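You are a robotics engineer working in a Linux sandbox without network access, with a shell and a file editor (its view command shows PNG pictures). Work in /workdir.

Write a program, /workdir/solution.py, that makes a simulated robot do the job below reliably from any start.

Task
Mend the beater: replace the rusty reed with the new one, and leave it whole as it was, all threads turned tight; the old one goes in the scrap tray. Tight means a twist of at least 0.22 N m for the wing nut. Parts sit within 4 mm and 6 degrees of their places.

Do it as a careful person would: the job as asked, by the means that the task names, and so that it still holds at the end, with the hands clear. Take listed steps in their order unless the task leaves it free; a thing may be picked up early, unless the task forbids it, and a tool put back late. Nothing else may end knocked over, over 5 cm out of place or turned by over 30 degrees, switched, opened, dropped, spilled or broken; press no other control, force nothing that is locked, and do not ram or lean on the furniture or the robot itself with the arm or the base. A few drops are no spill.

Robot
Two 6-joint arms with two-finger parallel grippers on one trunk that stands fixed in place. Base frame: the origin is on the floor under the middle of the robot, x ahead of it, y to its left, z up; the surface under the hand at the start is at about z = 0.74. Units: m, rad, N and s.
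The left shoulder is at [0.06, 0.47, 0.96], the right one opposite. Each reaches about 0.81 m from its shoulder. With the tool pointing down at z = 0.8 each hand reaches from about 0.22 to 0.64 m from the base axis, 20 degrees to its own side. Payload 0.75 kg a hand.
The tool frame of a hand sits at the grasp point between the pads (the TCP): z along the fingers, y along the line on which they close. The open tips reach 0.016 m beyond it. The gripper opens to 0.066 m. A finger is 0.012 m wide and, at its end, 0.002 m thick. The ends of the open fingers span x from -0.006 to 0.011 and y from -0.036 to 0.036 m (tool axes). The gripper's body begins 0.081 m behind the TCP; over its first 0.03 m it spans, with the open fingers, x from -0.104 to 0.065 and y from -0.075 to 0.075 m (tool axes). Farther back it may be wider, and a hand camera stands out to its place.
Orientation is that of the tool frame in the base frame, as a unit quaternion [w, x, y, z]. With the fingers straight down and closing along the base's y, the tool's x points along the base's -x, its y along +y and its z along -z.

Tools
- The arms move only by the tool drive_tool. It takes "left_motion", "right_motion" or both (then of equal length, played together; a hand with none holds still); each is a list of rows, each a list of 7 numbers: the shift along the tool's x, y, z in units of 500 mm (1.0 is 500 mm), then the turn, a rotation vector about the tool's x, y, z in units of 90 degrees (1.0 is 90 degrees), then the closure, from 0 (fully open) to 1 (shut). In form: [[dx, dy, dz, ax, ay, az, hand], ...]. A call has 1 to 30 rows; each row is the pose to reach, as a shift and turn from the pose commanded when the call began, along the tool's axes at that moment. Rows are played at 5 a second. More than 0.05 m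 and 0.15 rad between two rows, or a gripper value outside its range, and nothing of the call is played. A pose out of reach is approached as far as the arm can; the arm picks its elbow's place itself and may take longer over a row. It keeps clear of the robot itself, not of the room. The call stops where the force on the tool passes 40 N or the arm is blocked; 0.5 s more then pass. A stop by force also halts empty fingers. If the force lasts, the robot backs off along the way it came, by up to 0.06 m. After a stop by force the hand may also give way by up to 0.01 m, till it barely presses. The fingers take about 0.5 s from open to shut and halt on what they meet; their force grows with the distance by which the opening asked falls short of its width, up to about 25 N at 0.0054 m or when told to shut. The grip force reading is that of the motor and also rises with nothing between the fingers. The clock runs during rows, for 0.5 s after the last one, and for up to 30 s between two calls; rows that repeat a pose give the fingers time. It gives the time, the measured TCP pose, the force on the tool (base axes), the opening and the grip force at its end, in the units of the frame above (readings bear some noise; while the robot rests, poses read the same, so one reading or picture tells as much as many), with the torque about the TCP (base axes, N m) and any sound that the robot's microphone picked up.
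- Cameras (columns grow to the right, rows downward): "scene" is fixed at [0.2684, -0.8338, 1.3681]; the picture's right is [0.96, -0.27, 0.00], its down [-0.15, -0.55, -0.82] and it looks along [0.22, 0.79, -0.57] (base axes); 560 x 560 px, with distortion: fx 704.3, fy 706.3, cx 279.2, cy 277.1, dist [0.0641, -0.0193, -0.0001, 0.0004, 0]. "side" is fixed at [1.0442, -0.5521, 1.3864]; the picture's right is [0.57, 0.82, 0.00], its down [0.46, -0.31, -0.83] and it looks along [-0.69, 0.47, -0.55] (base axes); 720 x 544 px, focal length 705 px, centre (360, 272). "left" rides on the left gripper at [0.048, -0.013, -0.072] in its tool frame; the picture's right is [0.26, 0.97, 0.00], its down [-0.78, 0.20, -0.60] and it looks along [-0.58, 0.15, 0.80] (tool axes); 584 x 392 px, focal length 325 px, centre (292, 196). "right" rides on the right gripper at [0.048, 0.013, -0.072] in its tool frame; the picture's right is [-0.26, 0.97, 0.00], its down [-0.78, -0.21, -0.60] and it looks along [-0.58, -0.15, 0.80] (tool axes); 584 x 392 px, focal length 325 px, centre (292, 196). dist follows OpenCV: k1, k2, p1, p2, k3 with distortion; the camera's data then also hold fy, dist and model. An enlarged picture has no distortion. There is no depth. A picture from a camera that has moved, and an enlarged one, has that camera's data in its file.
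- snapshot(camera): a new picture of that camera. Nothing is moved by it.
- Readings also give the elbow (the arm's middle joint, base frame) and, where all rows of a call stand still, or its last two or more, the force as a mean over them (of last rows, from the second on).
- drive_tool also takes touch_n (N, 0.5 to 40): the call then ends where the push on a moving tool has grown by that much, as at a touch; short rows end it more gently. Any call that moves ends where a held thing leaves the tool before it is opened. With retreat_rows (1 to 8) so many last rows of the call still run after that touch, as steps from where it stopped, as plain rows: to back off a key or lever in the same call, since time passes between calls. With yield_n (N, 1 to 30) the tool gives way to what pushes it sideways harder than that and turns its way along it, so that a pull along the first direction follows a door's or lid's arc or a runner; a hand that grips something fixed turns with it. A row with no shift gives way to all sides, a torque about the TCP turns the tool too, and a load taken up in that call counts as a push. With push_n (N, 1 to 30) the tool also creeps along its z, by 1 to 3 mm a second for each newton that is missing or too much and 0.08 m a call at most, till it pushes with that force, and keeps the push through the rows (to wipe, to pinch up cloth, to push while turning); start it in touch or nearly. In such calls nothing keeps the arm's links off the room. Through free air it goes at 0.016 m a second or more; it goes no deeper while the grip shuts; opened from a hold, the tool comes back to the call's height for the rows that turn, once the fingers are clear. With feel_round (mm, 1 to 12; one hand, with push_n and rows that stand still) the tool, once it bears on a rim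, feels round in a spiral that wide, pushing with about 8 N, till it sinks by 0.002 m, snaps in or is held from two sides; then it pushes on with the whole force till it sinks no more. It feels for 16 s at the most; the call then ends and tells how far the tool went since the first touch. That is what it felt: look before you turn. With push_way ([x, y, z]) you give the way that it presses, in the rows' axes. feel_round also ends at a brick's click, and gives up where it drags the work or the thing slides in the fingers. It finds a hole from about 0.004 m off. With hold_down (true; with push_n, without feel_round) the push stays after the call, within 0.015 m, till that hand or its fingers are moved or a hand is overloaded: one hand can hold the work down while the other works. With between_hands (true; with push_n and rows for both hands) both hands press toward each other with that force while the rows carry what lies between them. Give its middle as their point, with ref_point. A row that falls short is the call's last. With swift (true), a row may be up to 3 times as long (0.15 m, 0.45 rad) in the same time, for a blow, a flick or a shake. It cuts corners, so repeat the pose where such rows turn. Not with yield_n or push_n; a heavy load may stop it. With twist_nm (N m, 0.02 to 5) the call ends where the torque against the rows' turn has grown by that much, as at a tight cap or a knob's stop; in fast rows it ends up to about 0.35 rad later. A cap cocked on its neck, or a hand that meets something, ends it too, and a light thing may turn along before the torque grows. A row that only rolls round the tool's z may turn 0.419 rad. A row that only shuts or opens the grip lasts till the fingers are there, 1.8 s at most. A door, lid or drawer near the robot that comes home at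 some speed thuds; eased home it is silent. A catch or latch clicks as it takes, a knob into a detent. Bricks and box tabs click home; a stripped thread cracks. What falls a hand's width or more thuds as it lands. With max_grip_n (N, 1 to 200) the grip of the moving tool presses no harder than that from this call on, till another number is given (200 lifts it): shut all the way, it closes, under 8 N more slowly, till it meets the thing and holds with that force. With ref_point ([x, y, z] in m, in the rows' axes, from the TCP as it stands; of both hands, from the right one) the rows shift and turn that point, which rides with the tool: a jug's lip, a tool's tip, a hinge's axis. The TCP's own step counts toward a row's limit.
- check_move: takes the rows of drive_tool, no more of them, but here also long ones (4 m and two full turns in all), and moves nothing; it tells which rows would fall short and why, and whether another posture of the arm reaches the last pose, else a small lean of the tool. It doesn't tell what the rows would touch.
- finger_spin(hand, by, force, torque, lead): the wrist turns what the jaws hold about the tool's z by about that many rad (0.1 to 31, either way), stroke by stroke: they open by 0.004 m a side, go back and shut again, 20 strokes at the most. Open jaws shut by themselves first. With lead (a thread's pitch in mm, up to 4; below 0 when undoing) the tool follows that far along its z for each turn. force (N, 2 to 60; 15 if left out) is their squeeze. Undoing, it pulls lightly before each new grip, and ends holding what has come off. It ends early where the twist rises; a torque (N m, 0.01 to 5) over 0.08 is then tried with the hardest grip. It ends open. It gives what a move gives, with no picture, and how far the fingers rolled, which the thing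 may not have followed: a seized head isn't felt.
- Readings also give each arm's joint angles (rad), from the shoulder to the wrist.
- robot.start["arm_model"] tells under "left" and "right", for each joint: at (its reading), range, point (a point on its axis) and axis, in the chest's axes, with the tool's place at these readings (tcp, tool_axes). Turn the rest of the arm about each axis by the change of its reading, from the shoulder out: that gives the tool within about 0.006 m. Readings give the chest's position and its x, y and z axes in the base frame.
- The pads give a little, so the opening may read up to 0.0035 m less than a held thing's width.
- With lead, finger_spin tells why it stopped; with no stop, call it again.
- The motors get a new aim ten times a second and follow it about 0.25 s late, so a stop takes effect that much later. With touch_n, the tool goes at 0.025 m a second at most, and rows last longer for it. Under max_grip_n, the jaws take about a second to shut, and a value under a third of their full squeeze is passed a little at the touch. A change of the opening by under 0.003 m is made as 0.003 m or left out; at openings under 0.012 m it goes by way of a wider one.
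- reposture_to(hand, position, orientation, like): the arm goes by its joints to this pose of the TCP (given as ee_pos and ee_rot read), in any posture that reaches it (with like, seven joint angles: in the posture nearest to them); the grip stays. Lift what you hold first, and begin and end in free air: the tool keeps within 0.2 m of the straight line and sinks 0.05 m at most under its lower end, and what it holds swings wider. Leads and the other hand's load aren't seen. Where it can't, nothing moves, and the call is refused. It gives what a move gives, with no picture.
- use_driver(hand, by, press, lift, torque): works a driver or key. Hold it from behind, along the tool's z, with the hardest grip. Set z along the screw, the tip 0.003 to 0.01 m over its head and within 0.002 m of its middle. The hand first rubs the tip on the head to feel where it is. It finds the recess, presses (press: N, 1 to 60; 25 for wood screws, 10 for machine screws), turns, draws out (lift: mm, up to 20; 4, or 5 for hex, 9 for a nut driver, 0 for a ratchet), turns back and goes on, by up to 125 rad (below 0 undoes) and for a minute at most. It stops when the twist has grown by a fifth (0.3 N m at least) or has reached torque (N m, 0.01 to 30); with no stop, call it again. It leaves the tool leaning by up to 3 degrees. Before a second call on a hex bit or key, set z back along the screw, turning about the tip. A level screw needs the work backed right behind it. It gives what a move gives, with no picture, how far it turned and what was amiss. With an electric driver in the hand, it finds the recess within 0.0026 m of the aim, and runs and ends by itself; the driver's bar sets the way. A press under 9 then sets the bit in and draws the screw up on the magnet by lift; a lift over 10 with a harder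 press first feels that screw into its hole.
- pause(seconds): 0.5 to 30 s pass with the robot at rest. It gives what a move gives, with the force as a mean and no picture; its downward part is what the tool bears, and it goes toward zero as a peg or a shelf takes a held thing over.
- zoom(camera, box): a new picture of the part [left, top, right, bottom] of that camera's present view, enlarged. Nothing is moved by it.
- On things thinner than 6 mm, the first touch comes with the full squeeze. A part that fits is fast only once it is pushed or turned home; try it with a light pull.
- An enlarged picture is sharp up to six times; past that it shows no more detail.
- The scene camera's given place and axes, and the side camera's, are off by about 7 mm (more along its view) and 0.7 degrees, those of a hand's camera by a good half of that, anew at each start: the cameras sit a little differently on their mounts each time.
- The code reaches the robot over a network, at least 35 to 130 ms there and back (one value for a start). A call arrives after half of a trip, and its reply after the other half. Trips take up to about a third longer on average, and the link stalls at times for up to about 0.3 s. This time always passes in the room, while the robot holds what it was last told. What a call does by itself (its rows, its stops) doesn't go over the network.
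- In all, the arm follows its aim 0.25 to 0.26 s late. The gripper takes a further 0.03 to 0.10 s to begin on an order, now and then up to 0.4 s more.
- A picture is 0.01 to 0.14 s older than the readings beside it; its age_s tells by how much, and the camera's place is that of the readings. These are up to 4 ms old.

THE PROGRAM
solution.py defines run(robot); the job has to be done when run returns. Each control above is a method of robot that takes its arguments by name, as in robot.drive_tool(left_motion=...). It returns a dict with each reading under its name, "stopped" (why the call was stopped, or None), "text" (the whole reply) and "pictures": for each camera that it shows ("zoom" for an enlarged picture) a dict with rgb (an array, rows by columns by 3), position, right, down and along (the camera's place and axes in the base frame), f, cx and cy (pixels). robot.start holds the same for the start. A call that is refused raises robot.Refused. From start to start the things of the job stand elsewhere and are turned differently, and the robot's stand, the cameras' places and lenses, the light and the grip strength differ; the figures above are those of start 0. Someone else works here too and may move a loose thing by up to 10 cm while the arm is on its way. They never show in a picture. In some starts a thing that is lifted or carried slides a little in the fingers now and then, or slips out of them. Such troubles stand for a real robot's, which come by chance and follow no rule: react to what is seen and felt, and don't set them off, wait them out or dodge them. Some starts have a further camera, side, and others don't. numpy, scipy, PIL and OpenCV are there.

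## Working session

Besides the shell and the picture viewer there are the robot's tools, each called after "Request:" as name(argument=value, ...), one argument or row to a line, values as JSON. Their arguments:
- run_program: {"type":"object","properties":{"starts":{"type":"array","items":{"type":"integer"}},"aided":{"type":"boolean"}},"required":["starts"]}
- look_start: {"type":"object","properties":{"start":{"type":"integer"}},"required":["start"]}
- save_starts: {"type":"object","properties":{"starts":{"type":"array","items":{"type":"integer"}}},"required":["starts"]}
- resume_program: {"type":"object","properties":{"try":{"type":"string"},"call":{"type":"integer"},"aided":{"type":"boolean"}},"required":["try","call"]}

Start 0 reads:
clock: 0.0
left_ee_pos: [0.3458, 0.0653, 1.016]
left_ee_rot: [-0.006, 0.003, 1.0, 0.006]
left_force: [-0.1, 0.6, 0.3]
left_torque: [-0.05, 0.0, 0.04]
left_width: 0.066
left_gripper_force: 0.2
left_joint angles: [0.955, 0.517, 0.0, 0.974, 0.002, 1.669, 0.948]
left_elbow: [0.1753, 0.3071, 1.192]
right_ee_pos: [0.2869, -0.2065, 1.1454]
right_ee_rot: [-0.005, -0.002, 1.0, -0.006]
right_force: [0.3, -0.3, 0.6]
right_torque: [0.05, -0.03, -0.02]
right_width: 0.066
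right_gripper_force: 0.1
right_joint angles: [0.859, 0.012, 0.0, 1.267, 0.0, 1.878, 0.855]
right_elbow: [0.1011, -0.4221, 1.259]
chest position: [0.0001, -0.0, 0.9602]
chest axes: [[1.0, 0.0, 0.0], [0.0, 1.0, 0.0], [0.0, 0.0, 1.0]]
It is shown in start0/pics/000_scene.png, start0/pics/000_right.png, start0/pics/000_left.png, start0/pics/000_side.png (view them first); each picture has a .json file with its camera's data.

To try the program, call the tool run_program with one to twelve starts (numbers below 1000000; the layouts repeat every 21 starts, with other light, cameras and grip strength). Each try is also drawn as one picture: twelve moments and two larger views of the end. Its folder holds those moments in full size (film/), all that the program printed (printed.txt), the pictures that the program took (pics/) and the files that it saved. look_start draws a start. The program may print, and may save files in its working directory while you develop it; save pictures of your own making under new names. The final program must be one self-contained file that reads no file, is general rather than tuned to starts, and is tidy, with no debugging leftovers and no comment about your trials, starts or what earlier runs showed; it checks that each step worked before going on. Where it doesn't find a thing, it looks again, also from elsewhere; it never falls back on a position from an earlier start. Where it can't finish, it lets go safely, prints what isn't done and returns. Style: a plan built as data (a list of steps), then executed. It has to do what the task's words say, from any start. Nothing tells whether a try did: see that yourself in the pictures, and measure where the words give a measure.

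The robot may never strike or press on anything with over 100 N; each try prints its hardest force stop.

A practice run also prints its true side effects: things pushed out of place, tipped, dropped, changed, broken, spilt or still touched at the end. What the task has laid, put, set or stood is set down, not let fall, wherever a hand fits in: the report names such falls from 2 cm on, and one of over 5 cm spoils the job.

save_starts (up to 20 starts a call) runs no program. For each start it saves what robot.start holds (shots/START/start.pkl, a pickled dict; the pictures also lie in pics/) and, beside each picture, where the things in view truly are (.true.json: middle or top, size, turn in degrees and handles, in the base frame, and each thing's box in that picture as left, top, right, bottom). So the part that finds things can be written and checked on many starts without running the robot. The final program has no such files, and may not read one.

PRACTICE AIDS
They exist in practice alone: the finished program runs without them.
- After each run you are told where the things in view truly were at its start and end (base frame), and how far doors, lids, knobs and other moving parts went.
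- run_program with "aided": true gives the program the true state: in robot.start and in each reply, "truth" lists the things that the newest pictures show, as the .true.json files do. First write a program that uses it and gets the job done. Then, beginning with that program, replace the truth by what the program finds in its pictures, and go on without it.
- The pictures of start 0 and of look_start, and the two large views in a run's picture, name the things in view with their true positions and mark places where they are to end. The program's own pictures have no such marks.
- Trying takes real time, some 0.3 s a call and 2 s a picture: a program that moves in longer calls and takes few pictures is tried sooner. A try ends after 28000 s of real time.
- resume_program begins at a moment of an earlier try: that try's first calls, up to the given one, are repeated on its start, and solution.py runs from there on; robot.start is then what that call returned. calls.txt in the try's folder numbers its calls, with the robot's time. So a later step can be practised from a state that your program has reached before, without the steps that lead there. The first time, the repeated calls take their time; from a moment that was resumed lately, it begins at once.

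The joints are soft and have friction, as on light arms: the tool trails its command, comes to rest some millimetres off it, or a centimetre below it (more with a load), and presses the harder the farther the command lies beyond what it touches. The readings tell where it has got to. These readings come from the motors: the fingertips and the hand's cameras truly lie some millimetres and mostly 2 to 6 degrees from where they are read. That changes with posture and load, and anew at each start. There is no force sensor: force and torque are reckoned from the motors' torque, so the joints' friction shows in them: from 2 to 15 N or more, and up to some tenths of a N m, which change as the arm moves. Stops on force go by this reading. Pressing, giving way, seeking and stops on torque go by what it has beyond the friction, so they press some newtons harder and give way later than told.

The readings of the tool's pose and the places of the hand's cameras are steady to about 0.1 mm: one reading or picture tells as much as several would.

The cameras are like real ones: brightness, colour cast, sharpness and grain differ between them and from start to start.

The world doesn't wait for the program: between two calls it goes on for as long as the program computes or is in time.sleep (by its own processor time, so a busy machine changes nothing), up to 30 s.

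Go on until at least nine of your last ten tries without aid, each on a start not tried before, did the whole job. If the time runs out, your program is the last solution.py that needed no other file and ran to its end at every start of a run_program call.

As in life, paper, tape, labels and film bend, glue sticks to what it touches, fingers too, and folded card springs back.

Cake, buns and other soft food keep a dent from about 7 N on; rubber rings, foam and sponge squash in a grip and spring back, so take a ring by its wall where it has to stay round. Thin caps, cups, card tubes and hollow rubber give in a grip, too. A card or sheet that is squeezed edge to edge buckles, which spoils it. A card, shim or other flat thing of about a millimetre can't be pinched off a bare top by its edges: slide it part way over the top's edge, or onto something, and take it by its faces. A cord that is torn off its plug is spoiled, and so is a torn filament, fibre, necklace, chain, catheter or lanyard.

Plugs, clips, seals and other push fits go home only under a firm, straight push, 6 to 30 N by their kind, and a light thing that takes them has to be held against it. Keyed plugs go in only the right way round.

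```bash
cd /workdir; ls -laR . | head -50; cat start0/pics/*.json; nproc; python3 -V
```

```text
.:
total 16
drwxr-xr-x  4 agent agent 4096 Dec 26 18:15 .
drwxr-xr-x 22 root  root  4096 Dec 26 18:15 ..
drwxr-xr-x  2 agent agent 4096 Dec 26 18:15 pics
drwxr-xr-x  3 agent agent 4096 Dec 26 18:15 start0

./pics:
total 8
drwxr-xr-x 2 agent agent 4096 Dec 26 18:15 .
drwxr-xr-x 4 agent agent 4096 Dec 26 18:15 ..

./start0:
total 12
drwxr-xr-x 3 agent agent 4096 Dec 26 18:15 .
drwxr-xr-x 4 agent agent 4096 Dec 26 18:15 ..
drwxr-xr-x 2 agent agent 4096 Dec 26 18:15 pics

./start0/pics:
total 1776
drwxr-xr-x 2 agent agent   4096 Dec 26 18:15 .
drwxr-xr-x 3 agent agent   4096 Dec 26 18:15 ..
-rw-r--r-- 1 agent agent    197 Jan  1  1970 000_left.json
-rw-r--r-- 1 agent agent 320937 Jan  1  1970 000_left.png
-rw-r--r-- 1 agent agent    199 Jan  1  1970 000_right.json
-rw-r--r-- 1 agent agent 337976 Jan  1  1970 000_right.png
-rw-r--r-- 1 agent agent    277 Jan  1  1970 000_scene.json
-rw-r--r-- 1 agent agent 498981 Jan  1  1970 000_scene.png
-rw-r--r-- 1 agent agent    197 Jan  1  1970 000_side.json
-rw-r--r-- 1 agent agent 629553 Jan  1  1970 000_side.png
{"position": [0.2991, 0.053, 1.0886], "right": [-0.2496, 0.9682, 0.0153], "down": [0.7836, 0.1927, 0.5907], "along": [0.5689, 0.1595, -0.8068], "f": 325.2, "cx": 292.0, "cy": 196.0, "age_s": 0.074}{"position": [0.2387, -0.1938, 1.218], "right": [0.2539, 0.9671, -0.0143], "down": [0.7818, -0.1965, 0.5917], "along": [0.5695, -0.1614, -0.806], "f": 325.2, "cx": 292.0, "cy": 196.0, "age_s": 0.089}{"position": [0.2684, -0.8338, 1.3681], "right": [0.963, -0.2695, 0.0], "down": [-0.1526, -0.5453, -0.8242], "along": [0.2221, 0.7938, -0.5662], "f": 704.3, "cx": 279.2, "cy": 277.1, "fy": 706.3, "dist": [0.0641, -0.0193, -0.0001, 0.0004, 0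], "model": "radial", "age_s": 0.087}{"position": [1.0442, -0.5521, 1.3864], "right": [0.5657, 0.8246, 0.0], "down": [0.457, -0.3135, -0.8324], "along": [-0.6864, 0.4709, -0.5542], "f": 705.3, "cx": 360.0, "cy": 272.0, "age_s": 0.088}2
Python 3.13.15
```

View /workdir/start0/pics/000_scene.png

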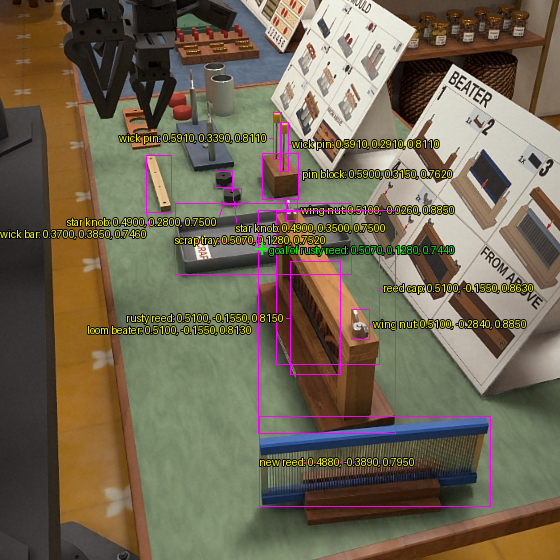

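View /workdir/start0/pics/000_right.png

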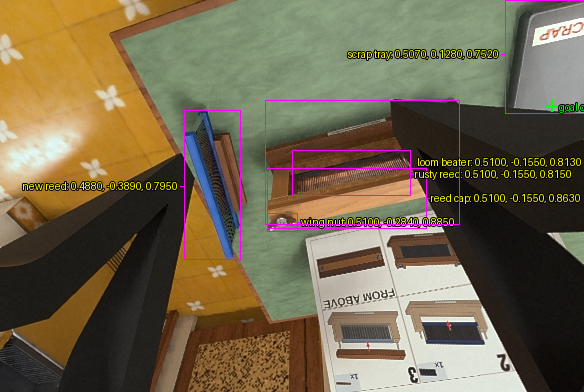

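View /workdir/start0/pics/000_left.png

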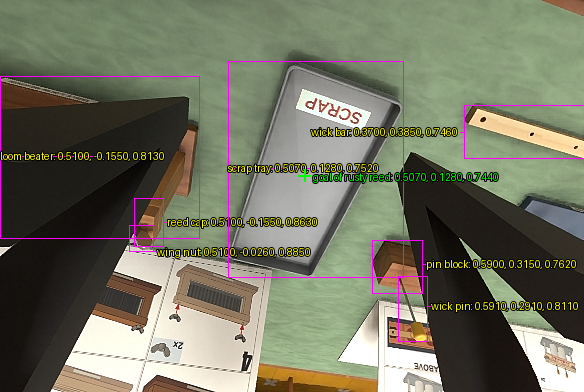

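View /workdir/start0/pics/000_side.png

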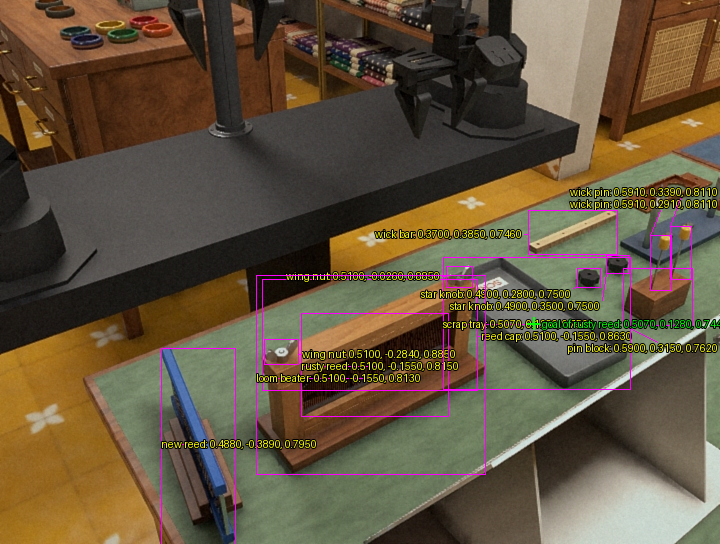

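Request:
save_starts(
  starts=[0,1,2,3,4,5,6,7,8,9,10,11,12,13,14,15,16,17,18,19],
)

```text
shots/0: start.pkl, pics/000_scene.true.json, pics/000_right.true.json, pics/000_left.true.json, pics/000_side.true.json
shots/1: start.pkl, pics/000_scene.true.json, pics/000_right.true.json, pics/000_left.true.json, pics/000_side.true.json
shots/2: start.pkl, pics/000_scene.true.json, pics/000_right.true.json, pics/000_left.true.json, pics/000_side.true.json
shots/3: start.pkl, pics/000_scene.true.json, pics/000_right.true.json, pics/000_left.true.json, pics/000_side.true.json
shots/4: start.pkl, pics/000_scene.true.json, pics/000_right.true.json, pics/000_left.true.json, pics/000_side.true.json
shots/5: start.pkl, pics/000_scene.true.json, pics/000_right.true.json, pics/000_left.true.json, pics/000_side.true.json
shots/6: start.pkl, pics/000_scene.true.json, pics/000_right.true.json, pics/000_left.true.json, pics/000_side.true.json
shots/7: start.pkl, pics/000_scene.true.json, pics/000_right.true.json, pics/000_left.true.json, pics/000_side.true.json
shots/8: start.pkl, pics/000_scene.true.json, pics/000_right.true.json, pics/000_left.true.json, pics/000_side.true.json
shots/9: start.pkl, pics/000_scene.true.json, pics/000_right.true.json, pics/000_left.true.json, pics/000_side.true.json
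shots/10: start.pkl, pics/000_scene.true.json, pics/000_right.true.json, pics/000_left.true.json, pics/000_side.true.json
shots/11: start.pkl, pics/000_scene.true.json, pics/000_right.true.json, pics/000_left.true.json, pics/000_side.true.json
shots/12: start.pkl, pics/000_scene.true.json, pics/000_right.true.json, pics/000_left.true.json, pics/000_side.true.json
shots/13: start.pkl, pics/000_scene.true.json, pics/000_right.true.json, pics/000_left.true.json, pics/000_side.true.json
shots/14: start.pkl, pics/000_scene.true.json, pics/000_right.true.json, pics/000_left.true.json, pics/000_side.true.json
shots/15: start.pkl, pics/000_scene.true.json, pics/000_right.true.json, pics/000_left.true.json, pics/000_side.true.json
shots/16: start.pkl, pics/000_scene.true.json, pics/000_right.true.json, pics/000_left.true.json, pics/000_side.true.json
shots/17: start.pkl, pics/000_scene.true.json, pics/000_right.true.json, pics/000_left.true.json, pics/000_side.true.json
shots/18: start.pkl, pics/000_scene.true.json, pics/000_right.true.json, pics/000_left.true.json, pics/000_side.true.json
shots/19: start.pkl, pics/000_scene.true.json, pics/000_right.true.json, pics/000_left.true.json, pics/000_side.true.json
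```

Request:
save_starts(
  starts=[20],
)

```text
shots/20: start.pkl, pics/000_scene.true.json, pics/000_right.true.json, pics/000_left.true.json, pics/000_side.true.json
```

```bash
cd /workdir; ls shots/0 shots/0/pics; cat shots/0/pics/000_scene.true.json; python3 -c "
import pickle
s=pickle.load(open('shots/0/start.pkl','rb'))
for k,v in s.items():
    if k=='pictures':
        for c,p in v.items(): print(c,{a:(b.shape if a=='rgb' else b) for a,b in p.items()})
    else: print(k,v)
"
```

```text
shots/0:
pics
start.pkl

shots/0/pics:
000_left.json
000_left.png
000_left.true.json
000_right.json
000_right.png
000_right.true.json
000_scene.json
000_scene.png
000_scene.true.json
000_side.json
000_side.png
000_side.true.json
{"time_s": 0.0, "things": [{"name": "new reed", "centre": [0.488, -0.389, 0.795], "size": [0.228, 0.012, 0.09], "yaw": -9.0, "tilt": 0, "foot_top_z": [0.75, 0.84], "box": [259, 416, 490, 506]}, {"name": "reed cap", "centre": [0.51, -0.155, 0.863], "size": [0.292, 0.034, 0.024], "yaw": -90.0, "tilt": 0, "foot_top_z": [0.851, 0.875], "box": [276, 211, 379, 364]}, {"name": "wing nut", "centre": [0.51, -0.026, 0.885], "size": [0.04, 0.015, 0.021], "yaw": -90.0, "tilt": 0, "foot_top_z": [0.875, 0.896], "box": [286, 199, 297, 220]}, {"name": "wing nut", "centre": [0.51, -0.284, 0.885], "size": [0.04, 0.015, 0.021], "yaw": -90.0, "tilt": 0, "foot_top_z": [0.875, 0.896], "box": [351, 309, 369, 339]}, {"name": "rusty reed", "centre": [0.51, -0.155, 0.815], "size": [0.228, 0.012, 0.09], "yaw": -90.0, "tilt": 0, "foot_top_z": [0.77, 0.86], "box": [290, 261, 340, 374]}, {"name": "scrap", "top": [0.507, 0.128, 0.744], "size": [0.119, 0.264], "yaw": -93.0}, {"name": "scrap tray", "centre": [0.507, 0.128, 0.752], "size": [0.125, 0.27, 0.025], "yaw": -93.0, "tilt":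 0, "foot_top_z": [0.74, 0.765], "box": [175, 203, 351, 274]}, {"name": "star knob", "centre": [0.49, 0.28, 0.75], "size": [0.034, 0.034, 0.02], "yaw": -90.0, "tilt": 0, "foot_top_z": [0.74, 0.76], "box": [223, 188, 241, 204]}, {"name": "wick pin", "centre": [0.591, 0.291, 0.811], "size": [0.014, 0.014, 0.13], "yaw": -90.0, "tilt": 1, "foot_top_z": [0.746, 0.876], "box": [280, 122, 288, 171]}, {"name": "loom beater", "centre": [0.51, -0.155, 0.813], "size": [0.3, 0.09, 0.147], "yaw": -90.0, "tilt": 0, "foot_top_z": [0.74, 0.887], "box": [258, 210, 395, 433]}, {"name": "wick pin", "centre": [0.591, 0.339, 0.811], "size": [0.014, 0.014, 0.13], "yaw": -90.0, "tilt": 1, "foot_top_z": [0.746, 0.876], "box": [273, 112, 281, 159]}, {"name": "star knob", "centre": [0.49, 0.35, 0.75], "size": [0.034, 0.034, 0.02], "yaw": -90.0, "tilt": 0, "foot_top_z": [0.74, 0.76], "box": [215, 171, 232, 187]}, {"name": "wick bar", "centre": [0.37, 0.385, 0.746], "size": [0.212, 0.018, 0.012], "yaw": -90.0, "tilt": 0, "foot_top_z": [0.74, 0.752], "box": [146, 155, 171, 212]}, {"name": "pin block", "centre": [0.59, 0.315, 0.762], "size": [0.09, 0.045, 0.045], "yaw": -90.0, "tilt": 0, "foot_top_z": [0.74, 0.785], "box": [262, 153, 298, 199]}]}stopped None
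text clock: 0.0
left_ee_pos: [0.3458, 0.0653, 1.016]
left_ee_rot: [-0.006, 0.003, 1.0, 0.006]
left_force: [-0.1, 0.6, 0.3]
left_torque: [-0.05, 0.0, 0.04]
left_width: 0.066
left_gripper_force: 0.2
left_joint angles: [0.955, 0.517, 0.0, 0.974, 0.002, 1.669, 0.948]
left_elbow: [0.1753, 0.3071, 1.192]
right_ee_pos: [0.2869, -0.2065, 1.1454]
right_ee_rot: [-0.005, -0.002, 1.0, -0.006]
right_force: [0.3, -0.3, 0.6]
right_torque: [0.05, -0.03, -0.02]
right_width: 0.066
right_gripper_force: 0.1
right_joint angles: [0.859, 0.012, 0.0, 1.267, 0.0, 1.878, 0.855]
right_elbow: [0.1011, -0.4221, 1.259]
chest position: [0.0001, -0.0, 0.9602]
chest axes: [[1.0, 0.0, 0.0], [0.0, 1.0, 0.0], [0.0, 0.0, 1.0]]
clock 0.0
left_ee_pos [0.3458, 0.0653, 1.016]
left_ee_rot [-0.006, 0.003, 1.0, 0.006]
left_force [-0.1, 0.6, 0.3]
left_torque [-0.05, 0.0, 0.04]
left_width 0.066
left_gripper_force 0.2
left_joint angles [0.955, 0.517, 0.0, 0.974, 0.002, 1.669, 0.948]
left_elbow [0.1753, 0.3071, 1.192]
right_ee_pos [0.2869, -0.2065, 1.1454]
right_ee_rot [-0.005, -0.002, 1.0, -0.006]
right_force [0.3, -0.3, 0.6]
right_torque [0.05, -0.03, -0.02]
right_width 0.066
right_gripper_force 0.1
right_joint angles [0.859, 0.012, 0.0, 1.267, 0.0, 1.878, 0.855]
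right_elbow [0.1011, -0.4221, 1.259]
chest position [0.0001, -0.0, 0.9602]
chest axes [[1.0, 0.0, 0.0], [0.0, 1.0, 0.0], [0.0, 0.0, 1.0]]
scene {'position': array([ 0.2684, -0.8338,  1.3681]), 'right': array([ 0.963 , -0.2695,  0.    ]), 'down': array([-0.1526, -0.5453, -0.8242]), 'along': array([ 0.2221,  0.7938, -0.5662]), 'f': 704.3, 'cx': 279.2, 'cy': 277.1, 'fy': 706.3, 'dist': array([ 0.0641, -0.0193, -0.0001,  0.0004,  0.    ]), 'model': 'radial', 'age_s': 0.087, 'rgb': (560, 560, 3)}
right {'position': array([ 0.2387, -0.1938,  1.218 ]), 'right': array([ 0.2539,  0.9671, -0.0143]), 'down': array([ 0.7818, -0.1965,  0.5917]), 'along': array([ 0.5695, -0.1614, -0.806 ]), 'f': 325.2, 'cx': 292.0, 'cy': 196.0, 'age_s': 0.089, 'rgb': (392, 584, 3)}
left {'position': array([0.2991, 0.053 , 1.0886]), 'right': array([-0.2496,  0.9682,  0.0153]), 'down': array([0.7836, 0.1927, 0.5907]), 'along': array([ 0.5689,  0.1595, -0.8068]), 'f': 325.2, 'cx': 292.0, 'cy': 196.0, 'age_s': 0.074, 'rgb': (392, 584, 3)}
side {'position': array([ 1.0442, -0.5521,  1.3864]), 'right': array([0.5657, 0.8246, 0.    ]), 'down': array([ 0.457 , -0.3135, -0.8324]), 'along': array([-0.6864,  0.4709, -0.5542]), 'f': 705.3, 'cx': 360.0, 'cy': 272.0, 'age_s': 0.088, 'rgb': (544, 720, 3)}
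arm_model {'left': {'at': [0.9547, 0.51627, 0.0, 0.97407, 0.00227, 1.66906, 0.94859], 'range': [[-3.05433, 3.05433], [-1.81514, 1.22173], [0.0, 0.0], [0.03491, 3.10669], [-3.05433, 3.05433], [-1.8326, 2.19911], [-3.05433, 3.05433]], 'point': [[0.06, 0.47, -0.0481], [0.06, 0.47, 0.0], [0.06, 0.47, 0.0], [0.1755, 0.3069, 0.2315], [0.2907, 0.1442, 0.2476], [0.3483, 0.0628, 0.2556], [0.347, 0.0642, 0.1509]], 'axis': [[0.0, 0.0, -1.0], [0.8161, 0.5778, 0.0], [0.0, 0.0, 0.0], [0.8161, 0.5778, 0.0], [-0.576, 0.8135, -0.0805], [0.8163, 0.5777, -0.0023], [0.0121, -0.0131, 0.9998]], 'slides': [False, False, False, False, False, False, False], 'tcp': [0.3459, 0.0654, 0.0559], 'tool_axes': [[-0.9999, 0.0055, 0.0113], [0.0057, 0.9999, 0.013], [-0.0113, 0.0131, -0.9999]]}, 'right': {'at': [0.8594, 0.01309, 0.0, 1.26711, 0.0, 1.87728, 0.85591], 'range': [[-3.05433, 3.05433], [-1.81514, 1.22173], [0.0, 0.0], [0.03491, 3.10669], [-3.05433, 3.05433], [-1.8326, 2.19911], [-3.05433, 3.05433]], 'point': [[0.06, -0.47, -0.048], [0.06, -0.47, 0.0], [0.06, -0.47, 0.0], [0.1014, -0.4219, 0.2992], [0.2266, -0.2768, 0.3565], [0.2891, -0.2042, 0.3851], [0.288, -0.2055, 0.2804]], 'axis': [[0.0, 0.0, 1.0], [-0.7574, 0.6529, 0.0], [0.0, 0.0, 0.0], [-0.7574, 0.6529, 0.0], [0.6256, 0.7257, 0.2865], [-0.7574, 0.6529, 0.0], [-0.0104, -0.012, -0.9999]], 'slides': [False, False, False, False, False, False, False], 'tcp': [0.2871, -0.2066, 0.1854], 'tool_axes': [[-1.0, -0.0026, 0.0096], [-0.0028, 0.9999, -0.012], [-0.0096, -0.012, -0.9999]]}}
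```

```bash
cd /workdir; cat > summ.py <<'E'
import pickle,json,glob
import numpy as np
from PIL import Image
ims=[]
for i in range(21):
    s=pickle.load(open(f'shots/{i}/start.pkl','rb'))
    th={}
    for f in glob.glob(f'shots/{i}/pics/*.true.json'):
        for t in json.load(open(f))['things']:
            th[(t['name'],tuple(t.get('centre',t.get('top'))))]=t
    print('==',i,list(s['pictures']),s['pictures']['scene']['position'],s['pictures']['scene']['rgb'].shape,s['pictures']['scene']['f'],'L',s['left_ee_pos'],'R',s['right_ee_pos'],s['chest position'])
    for k,t in sorted(th.items()):
        if t['name'] in('new reed','reed cap','wing nut','rusty reed','scrap tray','loom beater'):
            print('   ',t['name'],t['centre'],t['size'],t['yaw'])
    print('    others',[(t['name'],t.get('centre',t.get('top'))[:2]) for k,t in sorted(th.items()) if t['name'] not in('new reed','reed cap','wing nut','rusty reed','scrap tray','loom beater','scrap')])
    ims.append(Image.fromarray(s['pictures']['scene']['rgb']))
for j in range(0,21,6):
    M=Image.new('RGB',(560*3,560*2))
    for k,im in enumerate(ims[j:j+6]): M.paste(im.resize((560,560)),((k%3)*560,(k//3)*560))
    M.save(f'/tmp/m{j}.png')
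E
python3 summ.py
```

```text
== 0 ['scene', 'right', 'left', 'side'] [ 0.2684 -0.8338  1.3681] (560, 560, 3) 704.3 L [0.3458, 0.0653, 1.016] R [0.2869, -0.2065, 1.1454] [0.0001, -0.0, 0.9602]
    loom beater [0.51, -0.155, 0.813] [0.3, 0.09, 0.147] -90.0
    new reed [0.488, -0.389, 0.795] [0.228, 0.012, 0.09] -9.0
    reed cap [0.51, -0.155, 0.863] [0.292, 0.034, 0.024] -90.0
    rusty reed [0.51, -0.155, 0.815] [0.228, 0.012, 0.09] -90.0
    scrap tray [0.507, 0.128, 0.752] [0.125, 0.27, 0.025] -93.0
    wing nut [0.51, -0.284, 0.885] [0.04, 0.015, 0.021] -90.0
    wing nut [0.51, -0.026, 0.885] [0.04, 0.015, 0.021] -90.0
    others [('pin block', [0.59, 0.315]), ('star knob', [0.49, 0.28]), ('star knob', [0.49, 0.35]), ('wick bar', [0.37, 0.385]), ('wick pin', [0.591, 0.291]), ('wick pin', [0.591, 0.339])]
== 1 ['scene', 'right', 'left', 'side'] [ 0.1391 -0.6836  1.3788] (560, 560, 3) 574.8 L [0.2761, 0.0853, 1.0824] R [0.2954, -0.1946, 1.1167] [0.0002, -0.0001, 0.9599]
    loom beater [0.51, -0.105, 0.813] [0.3, 0.09, 0.147] -90.0
    new reed [0.469, -0.307, 0.795] [0.228, 0.012, 0.09] -4.0
    reed cap [0.51, -0.105, 0.863] [0.292, 0.034, 0.024] -90.0
    rusty reed [0.51, -0.105, 0.815] [0.228, 0.012, 0.09] -90.0
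    scrap tray [0.49, 0.18, 0.752] [0.125, 0.27, 0.025] -104.0
    wing nut [0.51, -0.234, 0.885] [0.04, 0.015, 0.021] -90.0
    wing nut [0.51, 0.024, 0.885] [0.04, 0.015, 0.021] -90.0
    others [('reed block', [0.469, -0.307])]
== 2 ['scene', 'right', 'left', 'side'] [ 0.2567 -0.7297  1.4512] (560, 560, 3) 642.8 L [0.347, 0.0604, 1.016] R [0.2965, -0.1923, 1.1225] [0.0002, -0.0003, 0.9598]
    loom beater [0.46, -0.105, 0.813] [0.3, 0.09, 0.147] -90.0
    new reed [0.542, -0.35, 0.795] [0.228, 0.012, 0.09] -6.0
    reed cap [0.46, -0.105, 0.863] [0.292, 0.034, 0.024] -90.0
    rusty reed [0.46, -0.105, 0.815] [0.228, 0.012, 0.09] -90.0
    scrap tray [0.464, 0.159, 0.752] [0.125, 0.27, 0.025] -78.0
    wing nut [0.46, -0.234, 0.885] [0.04, 0.015, 0.021] -90.0
    wing nut [0.46, 0.024, 0.885] [0.04, 0.015, 0.021] -90.0
    others [('beater leaflet', [0.738, -0.054]), ('pin block', [0.54, 0.365]), ('star knob', [0.44, 0.33]), ('star knob', [0.44, 0.4]), ('wick pin', [0.541, 0.341]), ('wick pin', [0.541, 0.389])]
== 3 ['scene', 'right', 'left', 'side'] [0.1009 1.0643 1.5871] (560, 560, 3) 740.8 L [0.3058, 0.1779, 1.1032] R [0.282, -0.0607, 1.0532] [0.0, -0.0, 0.9597]
    loom beater [0.46, 0.045, 0.813] [0.3, 0.09, 0.147] -90.0
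    new reed [0.408, -0.177, 0.795] [0.228, 0.012, 0.09] -18.0
    reed cap [0.46, 0.045, 0.863] [0.292, 0.034, 0.024] -90.0
    rusty reed [0.46, 0.045, 0.815] [0.228, 0.012, 0.09] -90.0
    scrap tray [0.472, 0.305, 0.752] [0.125, 0.27, 0.025] -81.0
    wing nut [0.46, -0.084, 0.885] [0.04, 0.015, 0.021] -90.0
    wing nut [0.46, 0.174, 0.885] [0.04, 0.015, 0.021] -90.0
    others [('reed block', [0.408, -0.177])]
== 4 ['scene', 'right', 'left', 'side'] [0.9856 0.3572 1.4476] (560, 560, 3) 585.8 L [0.3251, 0.1374, 1.0453] R [0.3751, -0.1821, 1.0168] [0.0001, 0.0002, 0.9599]
    loom beater [0.46, -0.055, 0.813] [0.3, 0.09, 0.147] -90.0
    new reed [0.463, -0.26, 0.795] [0.228, 0.012, 0.09] -2.0
    reed cap [0.46, -0.055, 0.863] [0.292, 0.034, 0.024] -90.0
    rusty reed [0.46, -0.055, 0.815] [0.228, 0.012, 0.09] -90.0
    scrap tray [0.4, 0.225, 0.752] [0.125, 0.27, 0.025] -73.0
    wing nut [0.46, -0.184, 0.885] [0.04, 0.015, 0.021] -90.0
    wing nut [0.46, 0.074, 0.885] [0.04, 0.015, 0.021] -90.0
    others [('beater leaflet', [0.744, -0.028]), ('pin block', [0.54, 0.415]), ('reed block', [0.463, -0.26]), ('star knob', [0.44, 0.38]), ('star knob', [0.44, 0.45]), ('wick pin', [0.541, 0.391]), ('wick pin', [0.541, 0.439])]
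== 5 ['scene', 'right', 'left', 'side'] [0.2277 0.6784 1.5185] (560, 560, 3) 574.4 L [0.3137, 0.163, 1.1033] R [0.2779, -0.0768, 1.055] [0.0001, -0.0001, 0.9601]
    loom beater [0.46, 0.045, 0.813] [0.3, 0.09, 0.147] -90.0
    new reed [0.373, -0.184, 0.795] [0.228, 0.012, 0.09] -1.0
    reed cap [0.46, 0.045, 0.863] [0.292, 0.034, 0.024] -90.0
    rusty reed [0.46, 0.045, 0.815] [0.228, 0.012, 0.09] -90.0
    scrap tray [0.401, 0.304, 0.752] [0.125, 0.27, 0.025] -91.0
    wing nut [0.46, -0.084, 0.885] [0.04, 0.015, 0.021] -90.0
    wing nut [0.46, 0.174, 0.885] [0.04, 0.015, 0.021] -90.0
    others [('reed block', [0.373, -0.184])]
== 6 ['scene', 'right', 'left', 'side'] [1.0058 0.5152 1.3741] (560, 560, 3) 555.3 L [0.3147, 0.1612, 1.088] R [0.3336, -0.1142, 1.016] [0.0001, 0.0, 0.96]
    loom beater [0.41, 0.045, 0.813] [0.3, 0.09, 0.147] -90.0
    new reed [0.47, -0.188, 0.795] [0.228, 0.012, 0.09] -10.0
    reed cap [0.41, 0.045, 0.863] [0.292, 0.034, 0.024] -90.0
    rusty reed [0.41, 0.045, 0.815] [0.228, 0.012, 0.09] -90.0
    scrap tray [0.425, 0.321, 0.752] [0.125, 0.27, 0.025] -101.0
    wing nut [0.41, -0.084, 0.885] [0.04, 0.015, 0.021] -90.0
    wing nut [0.41, 0.174, 0.885] [0.04, 0.015, 0.021] -90.0
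    others [('beater leaflet', [0.72, -0.021]), ('reed block', [0.47, -0.188]), ('wick pin', [0.491, 0.491])]
== 7 ['scene', 'right', 'left', 'side'] [1.4543 0.2808 2.1597] (560, 560, 3) 740.8 L [0.292, 0.1996, 1.1394] R [0.3418, -0.0829, 1.0162] [-0.0, -0.0001, 0.9603]
    loom beater [0.41, 0.045, 0.813] [0.3, 0.09, 0.147] -90.0
    new reed [0.406, -0.181, 0.795] [0.228, 0.012, 0.09] 19.0
    reed cap [0.41, 0.045, 0.863] [0.292, 0.034, 0.024] -90.0
    rusty reed [0.41, 0.045, 0.815] [0.228, 0.012, 0.09] -90.0
    scrap tray [0.419, 0.336, 0.752] [0.125, 0.27, 0.025] -70.0
    wing nut [0.41, -0.084, 0.885] [0.04, 0.015, 0.021] -90.0
    wing nut [0.41, 0.174, 0.885] [0.04, 0.015, 0.021] -90.0
    others [('beater leaflet', [0.699, 0.104]), ('reed block', [0.406, -0.181])]
== 8 ['scene', 'right', 'left', 'side'] [1.0869 0.1301 1.4904] (560, 560, 3) 602.3 L [0.2988, 0.1881, 1.0998] R [0.3285, -0.1274, 1.0169] [-0.0, 0.0, 0.96]
    loom beater [0.46, 0.045, 0.813] [0.3, 0.09, 0.147] -90.0
    new reed [0.432, -0.177, 0.795] [0.228, 0.012, 0.09] -3.0
    reed cap [0.46, 0.045, 0.863] [0.292, 0.034, 0.024] -90.0
    rusty reed [0.46, 0.045, 0.815] [0.228, 0.012, 0.09] -90.0
    scrap tray [0.443, 0.319, 0.752] [0.125, 0.27, 0.025] -70.0
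    wing nut [0.46, -0.084, 0.885] [0.04, 0.015, 0.021] -90.0
    wing nut [0.46, 0.174, 0.885] [0.04, 0.015, 0.021] -90.0
    others [('reed block', [0.432, -0.177])]
== 9 ['scene', 'right', 'left', 'side'] [1.309  0.4031 1.5363] (560, 560, 3) 740.8 L [0.2879, 0.0011, 1.0155] R [0.3117, -0.2785, 1.0819] [-0.0001, 0.0001, 0.96]
    loom beater [0.46, -0.155, 0.813] [0.3, 0.09, 0.147] -90.0
    new reed [0.402, -0.4, 0.795] [0.228, 0.012, 0.09] 2.0
    reed cap [0.46, -0.155, 0.863] [0.292, 0.034, 0.024] -90.0
    rusty reed [0.46, -0.155, 0.815] [0.228, 0.012, 0.09] -90.0
    scrap tray [0.415, 0.11, 0.752] [0.125, 0.27, 0.025] -102.0
    wing nut [0.46, -0.284, 0.885] [0.04, 0.015, 0.021] -90.0
    wing nut [0.46, -0.026, 0.885] [0.04, 0.015, 0.021] -90.0
    others [('reed block', [0.402, -0.4]), ('star knob', [0.44, 0.28]), ('wick pin', [0.541, 0.291])]
== 10 ['scene', 'right', 'left', 'side'] [1.4841 0.0728 2.0828] (560, 560, 3) 740.8 L [0.3432, 0.0801, 1.0158] R [0.3284, -0.2597, 1.1049] [0.0001, -0.0, 0.96]
    loom beater [0.46, -0.105, 0.813] [0.3, 0.09, 0.147] -90.0
    new reed [0.387, -0.343, 0.795] [0.228, 0.012, 0.09] -7.0
    reed cap [0.46, -0.105, 0.863] [0.292, 0.034, 0.024] -90.0
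    rusty reed [0.46, -0.105, 0.815] [0.228, 0.012, 0.09] -90.0
    scrap tray [0.403, 0.139, 0.752] [0.125, 0.27, 0.025] -97.0
    wing nut [0.46, -0.234, 0.885] [0.04, 0.015, 0.021] -90.0
    wing nut [0.46, 0.024, 0.885] [0.04, 0.015, 0.021] -90.0
    others [('pin block', [0.54, 0.365]), ('reed block', [0.387, -0.343]), ('star knob', [0.44, 0.33]), ('star knob', [0.44, 0.4]), ('wick bar', [0.32, 0.435]), ('wick pin', [0.541, 0.341]), ('wick pin', [0.541, 0.389])]
== 11 ['scene', 'right', 'left', 'side'] [ 0.9738 -0.0368  1.5824] (560, 560, 3) 585.2 L [0.2826, 0.0599, 1.0514] R [0.3636, -0.2047, 1.0175] [0.0, 0.0004, 0.96]
    loom beater [0.46, -0.055, 0.813] [0.3, 0.09, 0.147] -90.0
    new reed [0.44, -0.293, 0.795] [0.228, 0.012, 0.09] -3.0
    reed cap [0.46, -0.055, 0.863] [0.292, 0.034, 0.024] -90.0
    rusty reed [0.46, -0.055, 0.815] [0.228, 0.012, 0.09] -90.0
    scrap tray [0.406, 0.228, 0.752] [0.125, 0.27, 0.025] -104.0
    wing nut [0.46, -0.184, 0.885] [0.04, 0.015, 0.021] -90.0
    wing nut [0.46, 0.074, 0.885] [0.04, 0.015, 0.021] -90.0
    others [('beater leaflet', [0.698, -0.003]), ('reed block', [0.44, -0.293])]
== 12 ['scene', 'right', 'left', 'side'] [0.0547 1.0961 1.5344] (560, 560, 3) 740.8 L [0.321, 0.148, 1.0176] R [0.2716, -0.0981, 1.0861] [0.0, -0.0001, 0.96]
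    loom beater [0.46, 0.045, 0.813] [0.3, 0.09, 0.147] -90.0
    new reed [0.441, -0.158, 0.795] [0.228, 0.012, 0.09] -5.0
    reed cap [0.46, 0.045, 0.863] [0.292, 0.034, 0.024] -90.0
    rusty reed [0.46, 0.045, 0.815] [0.228, 0.012, 0.09] -90.0
    scrap tray [0.484, 0.319, 0.752] [0.125, 0.27, 0.025] -88.0
    wing nut [0.46, -0.084, 0.885] [0.04, 0.015, 0.021] -90.0
    wing nut [0.46, 0.174, 0.885] [0.04, 0.015, 0.021] -90.0
    others [('beater leaflet', [0.699, 0.01]), ('reed block', [0.441, -0.158]), ('star knob', [0.44, 0.48]), ('wick pin', [0.541, 0.491])]
== 13 ['scene', 'right', 'left', 'side'] [-0.0779 -0.9543  1.5801] (560, 560, 3) 740.8 L [0.2843, 0.049, 1.0723] R [0.2884, -0.2044, 1.108] [-0.0002, 0.0, 0.9601]
    loom beater [0.46, -0.105, 0.813] [0.3, 0.09, 0.147] -90.0
    new reed [0.466, -0.317, 0.795] [0.228, 0.012, 0.09] -11.0
    reed cap [0.46, -0.105, 0.863] [0.292, 0.034, 0.024] -90.0
    rusty reed [0.46, -0.105, 0.815] [0.228, 0.012, 0.09] -90.0
    scrap tray [0.471, 0.173, 0.752] [0.125, 0.27, 0.025] -66.0
    wing nut [0.46, -0.234, 0.885] [0.04, 0.015, 0.021] -90.0
    wing nut [0.46, 0.024, 0.885] [0.04, 0.015, 0.021] -90.0
    others [('reed block', [0.466, -0.317])]
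== 14 ['scene', 'right', 'left', 'side'] [ 0.1416 -0.7099  1.4043] (560, 560, 3) 577.0 L [0.3442, 0.0772, 1.016] R [0.2862, -0.207, 1.1095] [0.0001, -0.0, 0.96]
    loom beater [0.56, -0.155, 0.813] [0.3, 0.09, 0.147] -90.0
    new reed [0.459, -0.36, 0.795] [0.228, 0.012, 0.09] -2.0
    reed cap [0.56, -0.155, 0.863] [0.292, 0.034, 0.024] -90.0
    rusty reed [0.56, -0.155, 0.815] [0.228, 0.012, 0.09] -90.0
    scrap tray [0.516, 0.128, 0.752] [0.125, 0.27, 0.025] -71.0
    wing nut [0.56, -0.284, 0.885] [0.04, 0.015, 0.021] -90.0
    wing nut [0.56, -0.026, 0.885] [0.04, 0.015, 0.021] -90.0
    others [('reed block', [0.459, -0.36]), ('star knob', [0.54, 0.28]), ('star knob', [0.54, 0.35]), ('wick bar', [0.42, 0.385]), ('wick pin', [0.641, 0.291]), ('wick pin', [0.641, 0.339])]
== 15 ['scene', 'right', 'left', 'side'] [1.0674 0.3975 1.3818] (560, 560, 3) 579.6 L [0.3734, 0.1861, 1.0169] R [0.3302, -0.1237, 1.0371] [0.0, -0.0002, 0.96]
    loom beater [0.46, 0.045, 0.813] [0.3, 0.09, 0.147] -90.0
    new reed [0.381, -0.193, 0.795] [0.228, 0.012, 0.09] -8.0
    reed cap [0.46, 0.045, 0.863] [0.292, 0.034, 0.024] -90.0
    rusty reed [0.46, 0.045, 0.815] [0.228, 0.012, 0.09] -90.0
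    scrap tray [0.427, 0.318, 0.752] [0.125, 0.27, 0.025] -99.0
    wing nut [0.46, -0.084, 0.885] [0.04, 0.015, 0.021] -90.0
    wing nut [0.46, 0.174, 0.885] [0.04, 0.015, 0.021] -90.0
    others [('pin block', [0.54, 0.515]), ('reed block', [0.381, -0.193]), ('star knob', [0.44, 0.48]), ('wick pin', [0.541, 0.491]), ('wick pin', [0.541, 0.539])]
== 16 ['scene', 'right', 'left', 'side'] [0.1648 0.622  1.4803] (560, 560, 3) 604.6 L [0.2796, 0.0699, 1.0683] R [0.3521, -0.2247, 1.0513] [-0.0, -0.0, 0.9602]
    loom beater [0.46, -0.055, 0.813] [0.3, 0.09, 0.147] -90.0
    new reed [0.426, -0.271, 0.795] [0.228, 0.012, 0.09] -4.0
    reed cap [0.46, -0.055, 0.863] [0.292, 0.034, 0.024] -90.0
    rusty reed [0.46, -0.055, 0.815] [0.228, 0.012, 0.09] -90.0
    scrap tray [0.42, 0.21, 0.752] [0.125, 0.27, 0.025] -75.0
    wing nut [0.46, -0.184, 0.885] [0.04, 0.015, 0.021] -90.0
    wing nut [0.46, 0.074, 0.885] [0.04, 0.015, 0.021] -90.0
    others [('reed block', [0.426, -0.271])]
== 17 ['scene', 'right', 'left', 'side'] [1.2223 0.0962 1.8499] (560, 560, 3) 740.8 L [0.3422, 0.0832, 1.016] R [0.296, -0.1935, 1.1145] [-0.0002, -0.0001, 0.96]
    loom beater [0.46, -0.105, 0.813] [0.3, 0.09, 0.147] -90.0
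    new reed [0.405, -0.33, 0.795] [0.228, 0.012, 0.09] -13.0
    reed cap [0.46, -0.105, 0.863] [0.292, 0.034, 0.024] -90.0
    rusty reed [0.46, -0.105, 0.815] [0.228, 0.012, 0.09] -90.0
    scrap tray [0.498, 0.184, 0.752] [0.125, 0.27, 0.025] -90.0
    wing nut [0.46, -0.234, 0.885] [0.04, 0.015, 0.021] -90.0
    wing nut [0.46, 0.024, 0.885] [0.04, 0.015, 0.021] -90.0
    others [('beater leaflet', [0.7, -0.121]), ('pin block', [0.54, 0.365]), ('reed block', [0.405, -0.33]), ('star knob', [0.44, 0.33]), ('star knob', [0.44, 0.4]), ('wick bar', [0.32, 0.435]), ('wick pin', [0.541, 0.341]), ('wick pin', [0.541, 0.389])]
== 18 ['scene', 'right', 'left', 'side'] [-0.1323 -0.407   1.5032] (560, 560, 3) 648.4 L [0.3165, 0.1576, 1.0763] R [0.3119, -0.1657, 1.0416] [-0.0, 0.0, 0.9601]
    loom beater [0.41, -0.005, 0.813] [0.3, 0.09, 0.147] -90.0
    new reed [0.367, -0.22, 0.795] [0.228, 0.012, 0.09] 2.0
    reed cap [0.41, -0.005, 0.863] [0.292, 0.034, 0.024] -90.0
    rusty reed [0.41, -0.005, 0.815] [0.228, 0.012, 0.09] -90.0
    scrap tray [0.428, 0.286, 0.752] [0.125, 0.27, 0.025] -89.0
    wing nut [0.41, -0.134, 0.885] [0.04, 0.015, 0.021] -90.0
    wing nut [0.41, 0.124, 0.885] [0.04, 0.015, 0.021] -90.0
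    others [('beater leaflet', [0.644, -0.021]), ('reed block', [0.367, -0.22]), ('star knob', [0.39, 0.43]), ('wick pin', [0.491, 0.441]), ('wick pin', [0.491, 0.489])]
== 19 ['scene', 'right', 'left', 'side'] [ 1.1667 -0.2631  1.8063] (560, 560, 3) 740.8 L [0.278, 0.0788, 1.051] R [0.3233, -0.1408, 1.0168] [0.0001, 0.0001, 0.9601]
    loom beater [0.46, -0.055, 0.813] [0.3, 0.09, 0.147] -90.0
    new reed [0.408, -0.256, 0.795] [0.228, 0.012, 0.09] 4.0
    reed cap [0.46, -0.055, 0.863] [0.292, 0.034, 0.024] -90.0
    rusty reed [0.46, -0.055, 0.815] [0.228, 0.012, 0.09] -90.0
    scrap tray [0.432, 0.236, 0.752] [0.125, 0.27, 0.025] -92.0
    wing nut [0.46, -0.184, 0.885] [0.04, 0.015, 0.021] -90.0
    wing nut [0.46, 0.074, 0.885] [0.04, 0.015, 0.021] -90.0
    others [('beater leaflet', [0.713, -0.068]), ('reed block', [0.408, -0.256])]
== 20 ['scene', 'right', 'left', 'side'] [1.0026 0.0317 1.5423] (560, 560, 3) 656.5 L [0.2768, 0.0823, 1.0683] R [0.3737, -0.1848, 1.0173] [0.0, 0.0, 0.96]
    loom beater [0.46, -0.055, 0.813] [0.3, 0.09, 0.147] -90.0
    new reed [0.416, -0.264, 0.795] [0.228, 0.012, 0.09] 7.0
    reed cap [0.46, -0.055, 0.863] [0.292, 0.034, 0.024] -90.0
    rusty reed [0.46, -0.055, 0.815] [0.228, 0.012, 0.09] -90.0
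    scrap tray [0.461, 0.206, 0.752] [0.125, 0.27, 0.025] -95.0
    wing nut [0.46, -0.184, 0.885] [0.04, 0.015, 0.021] -90.0
    wing nut [0.46, 0.074, 0.885] [0.04, 0.015, 0.021] -90.0
    others [('beater leaflet', [0.723, 0.022]), ('reed block', [0.416, -0.264])]
```

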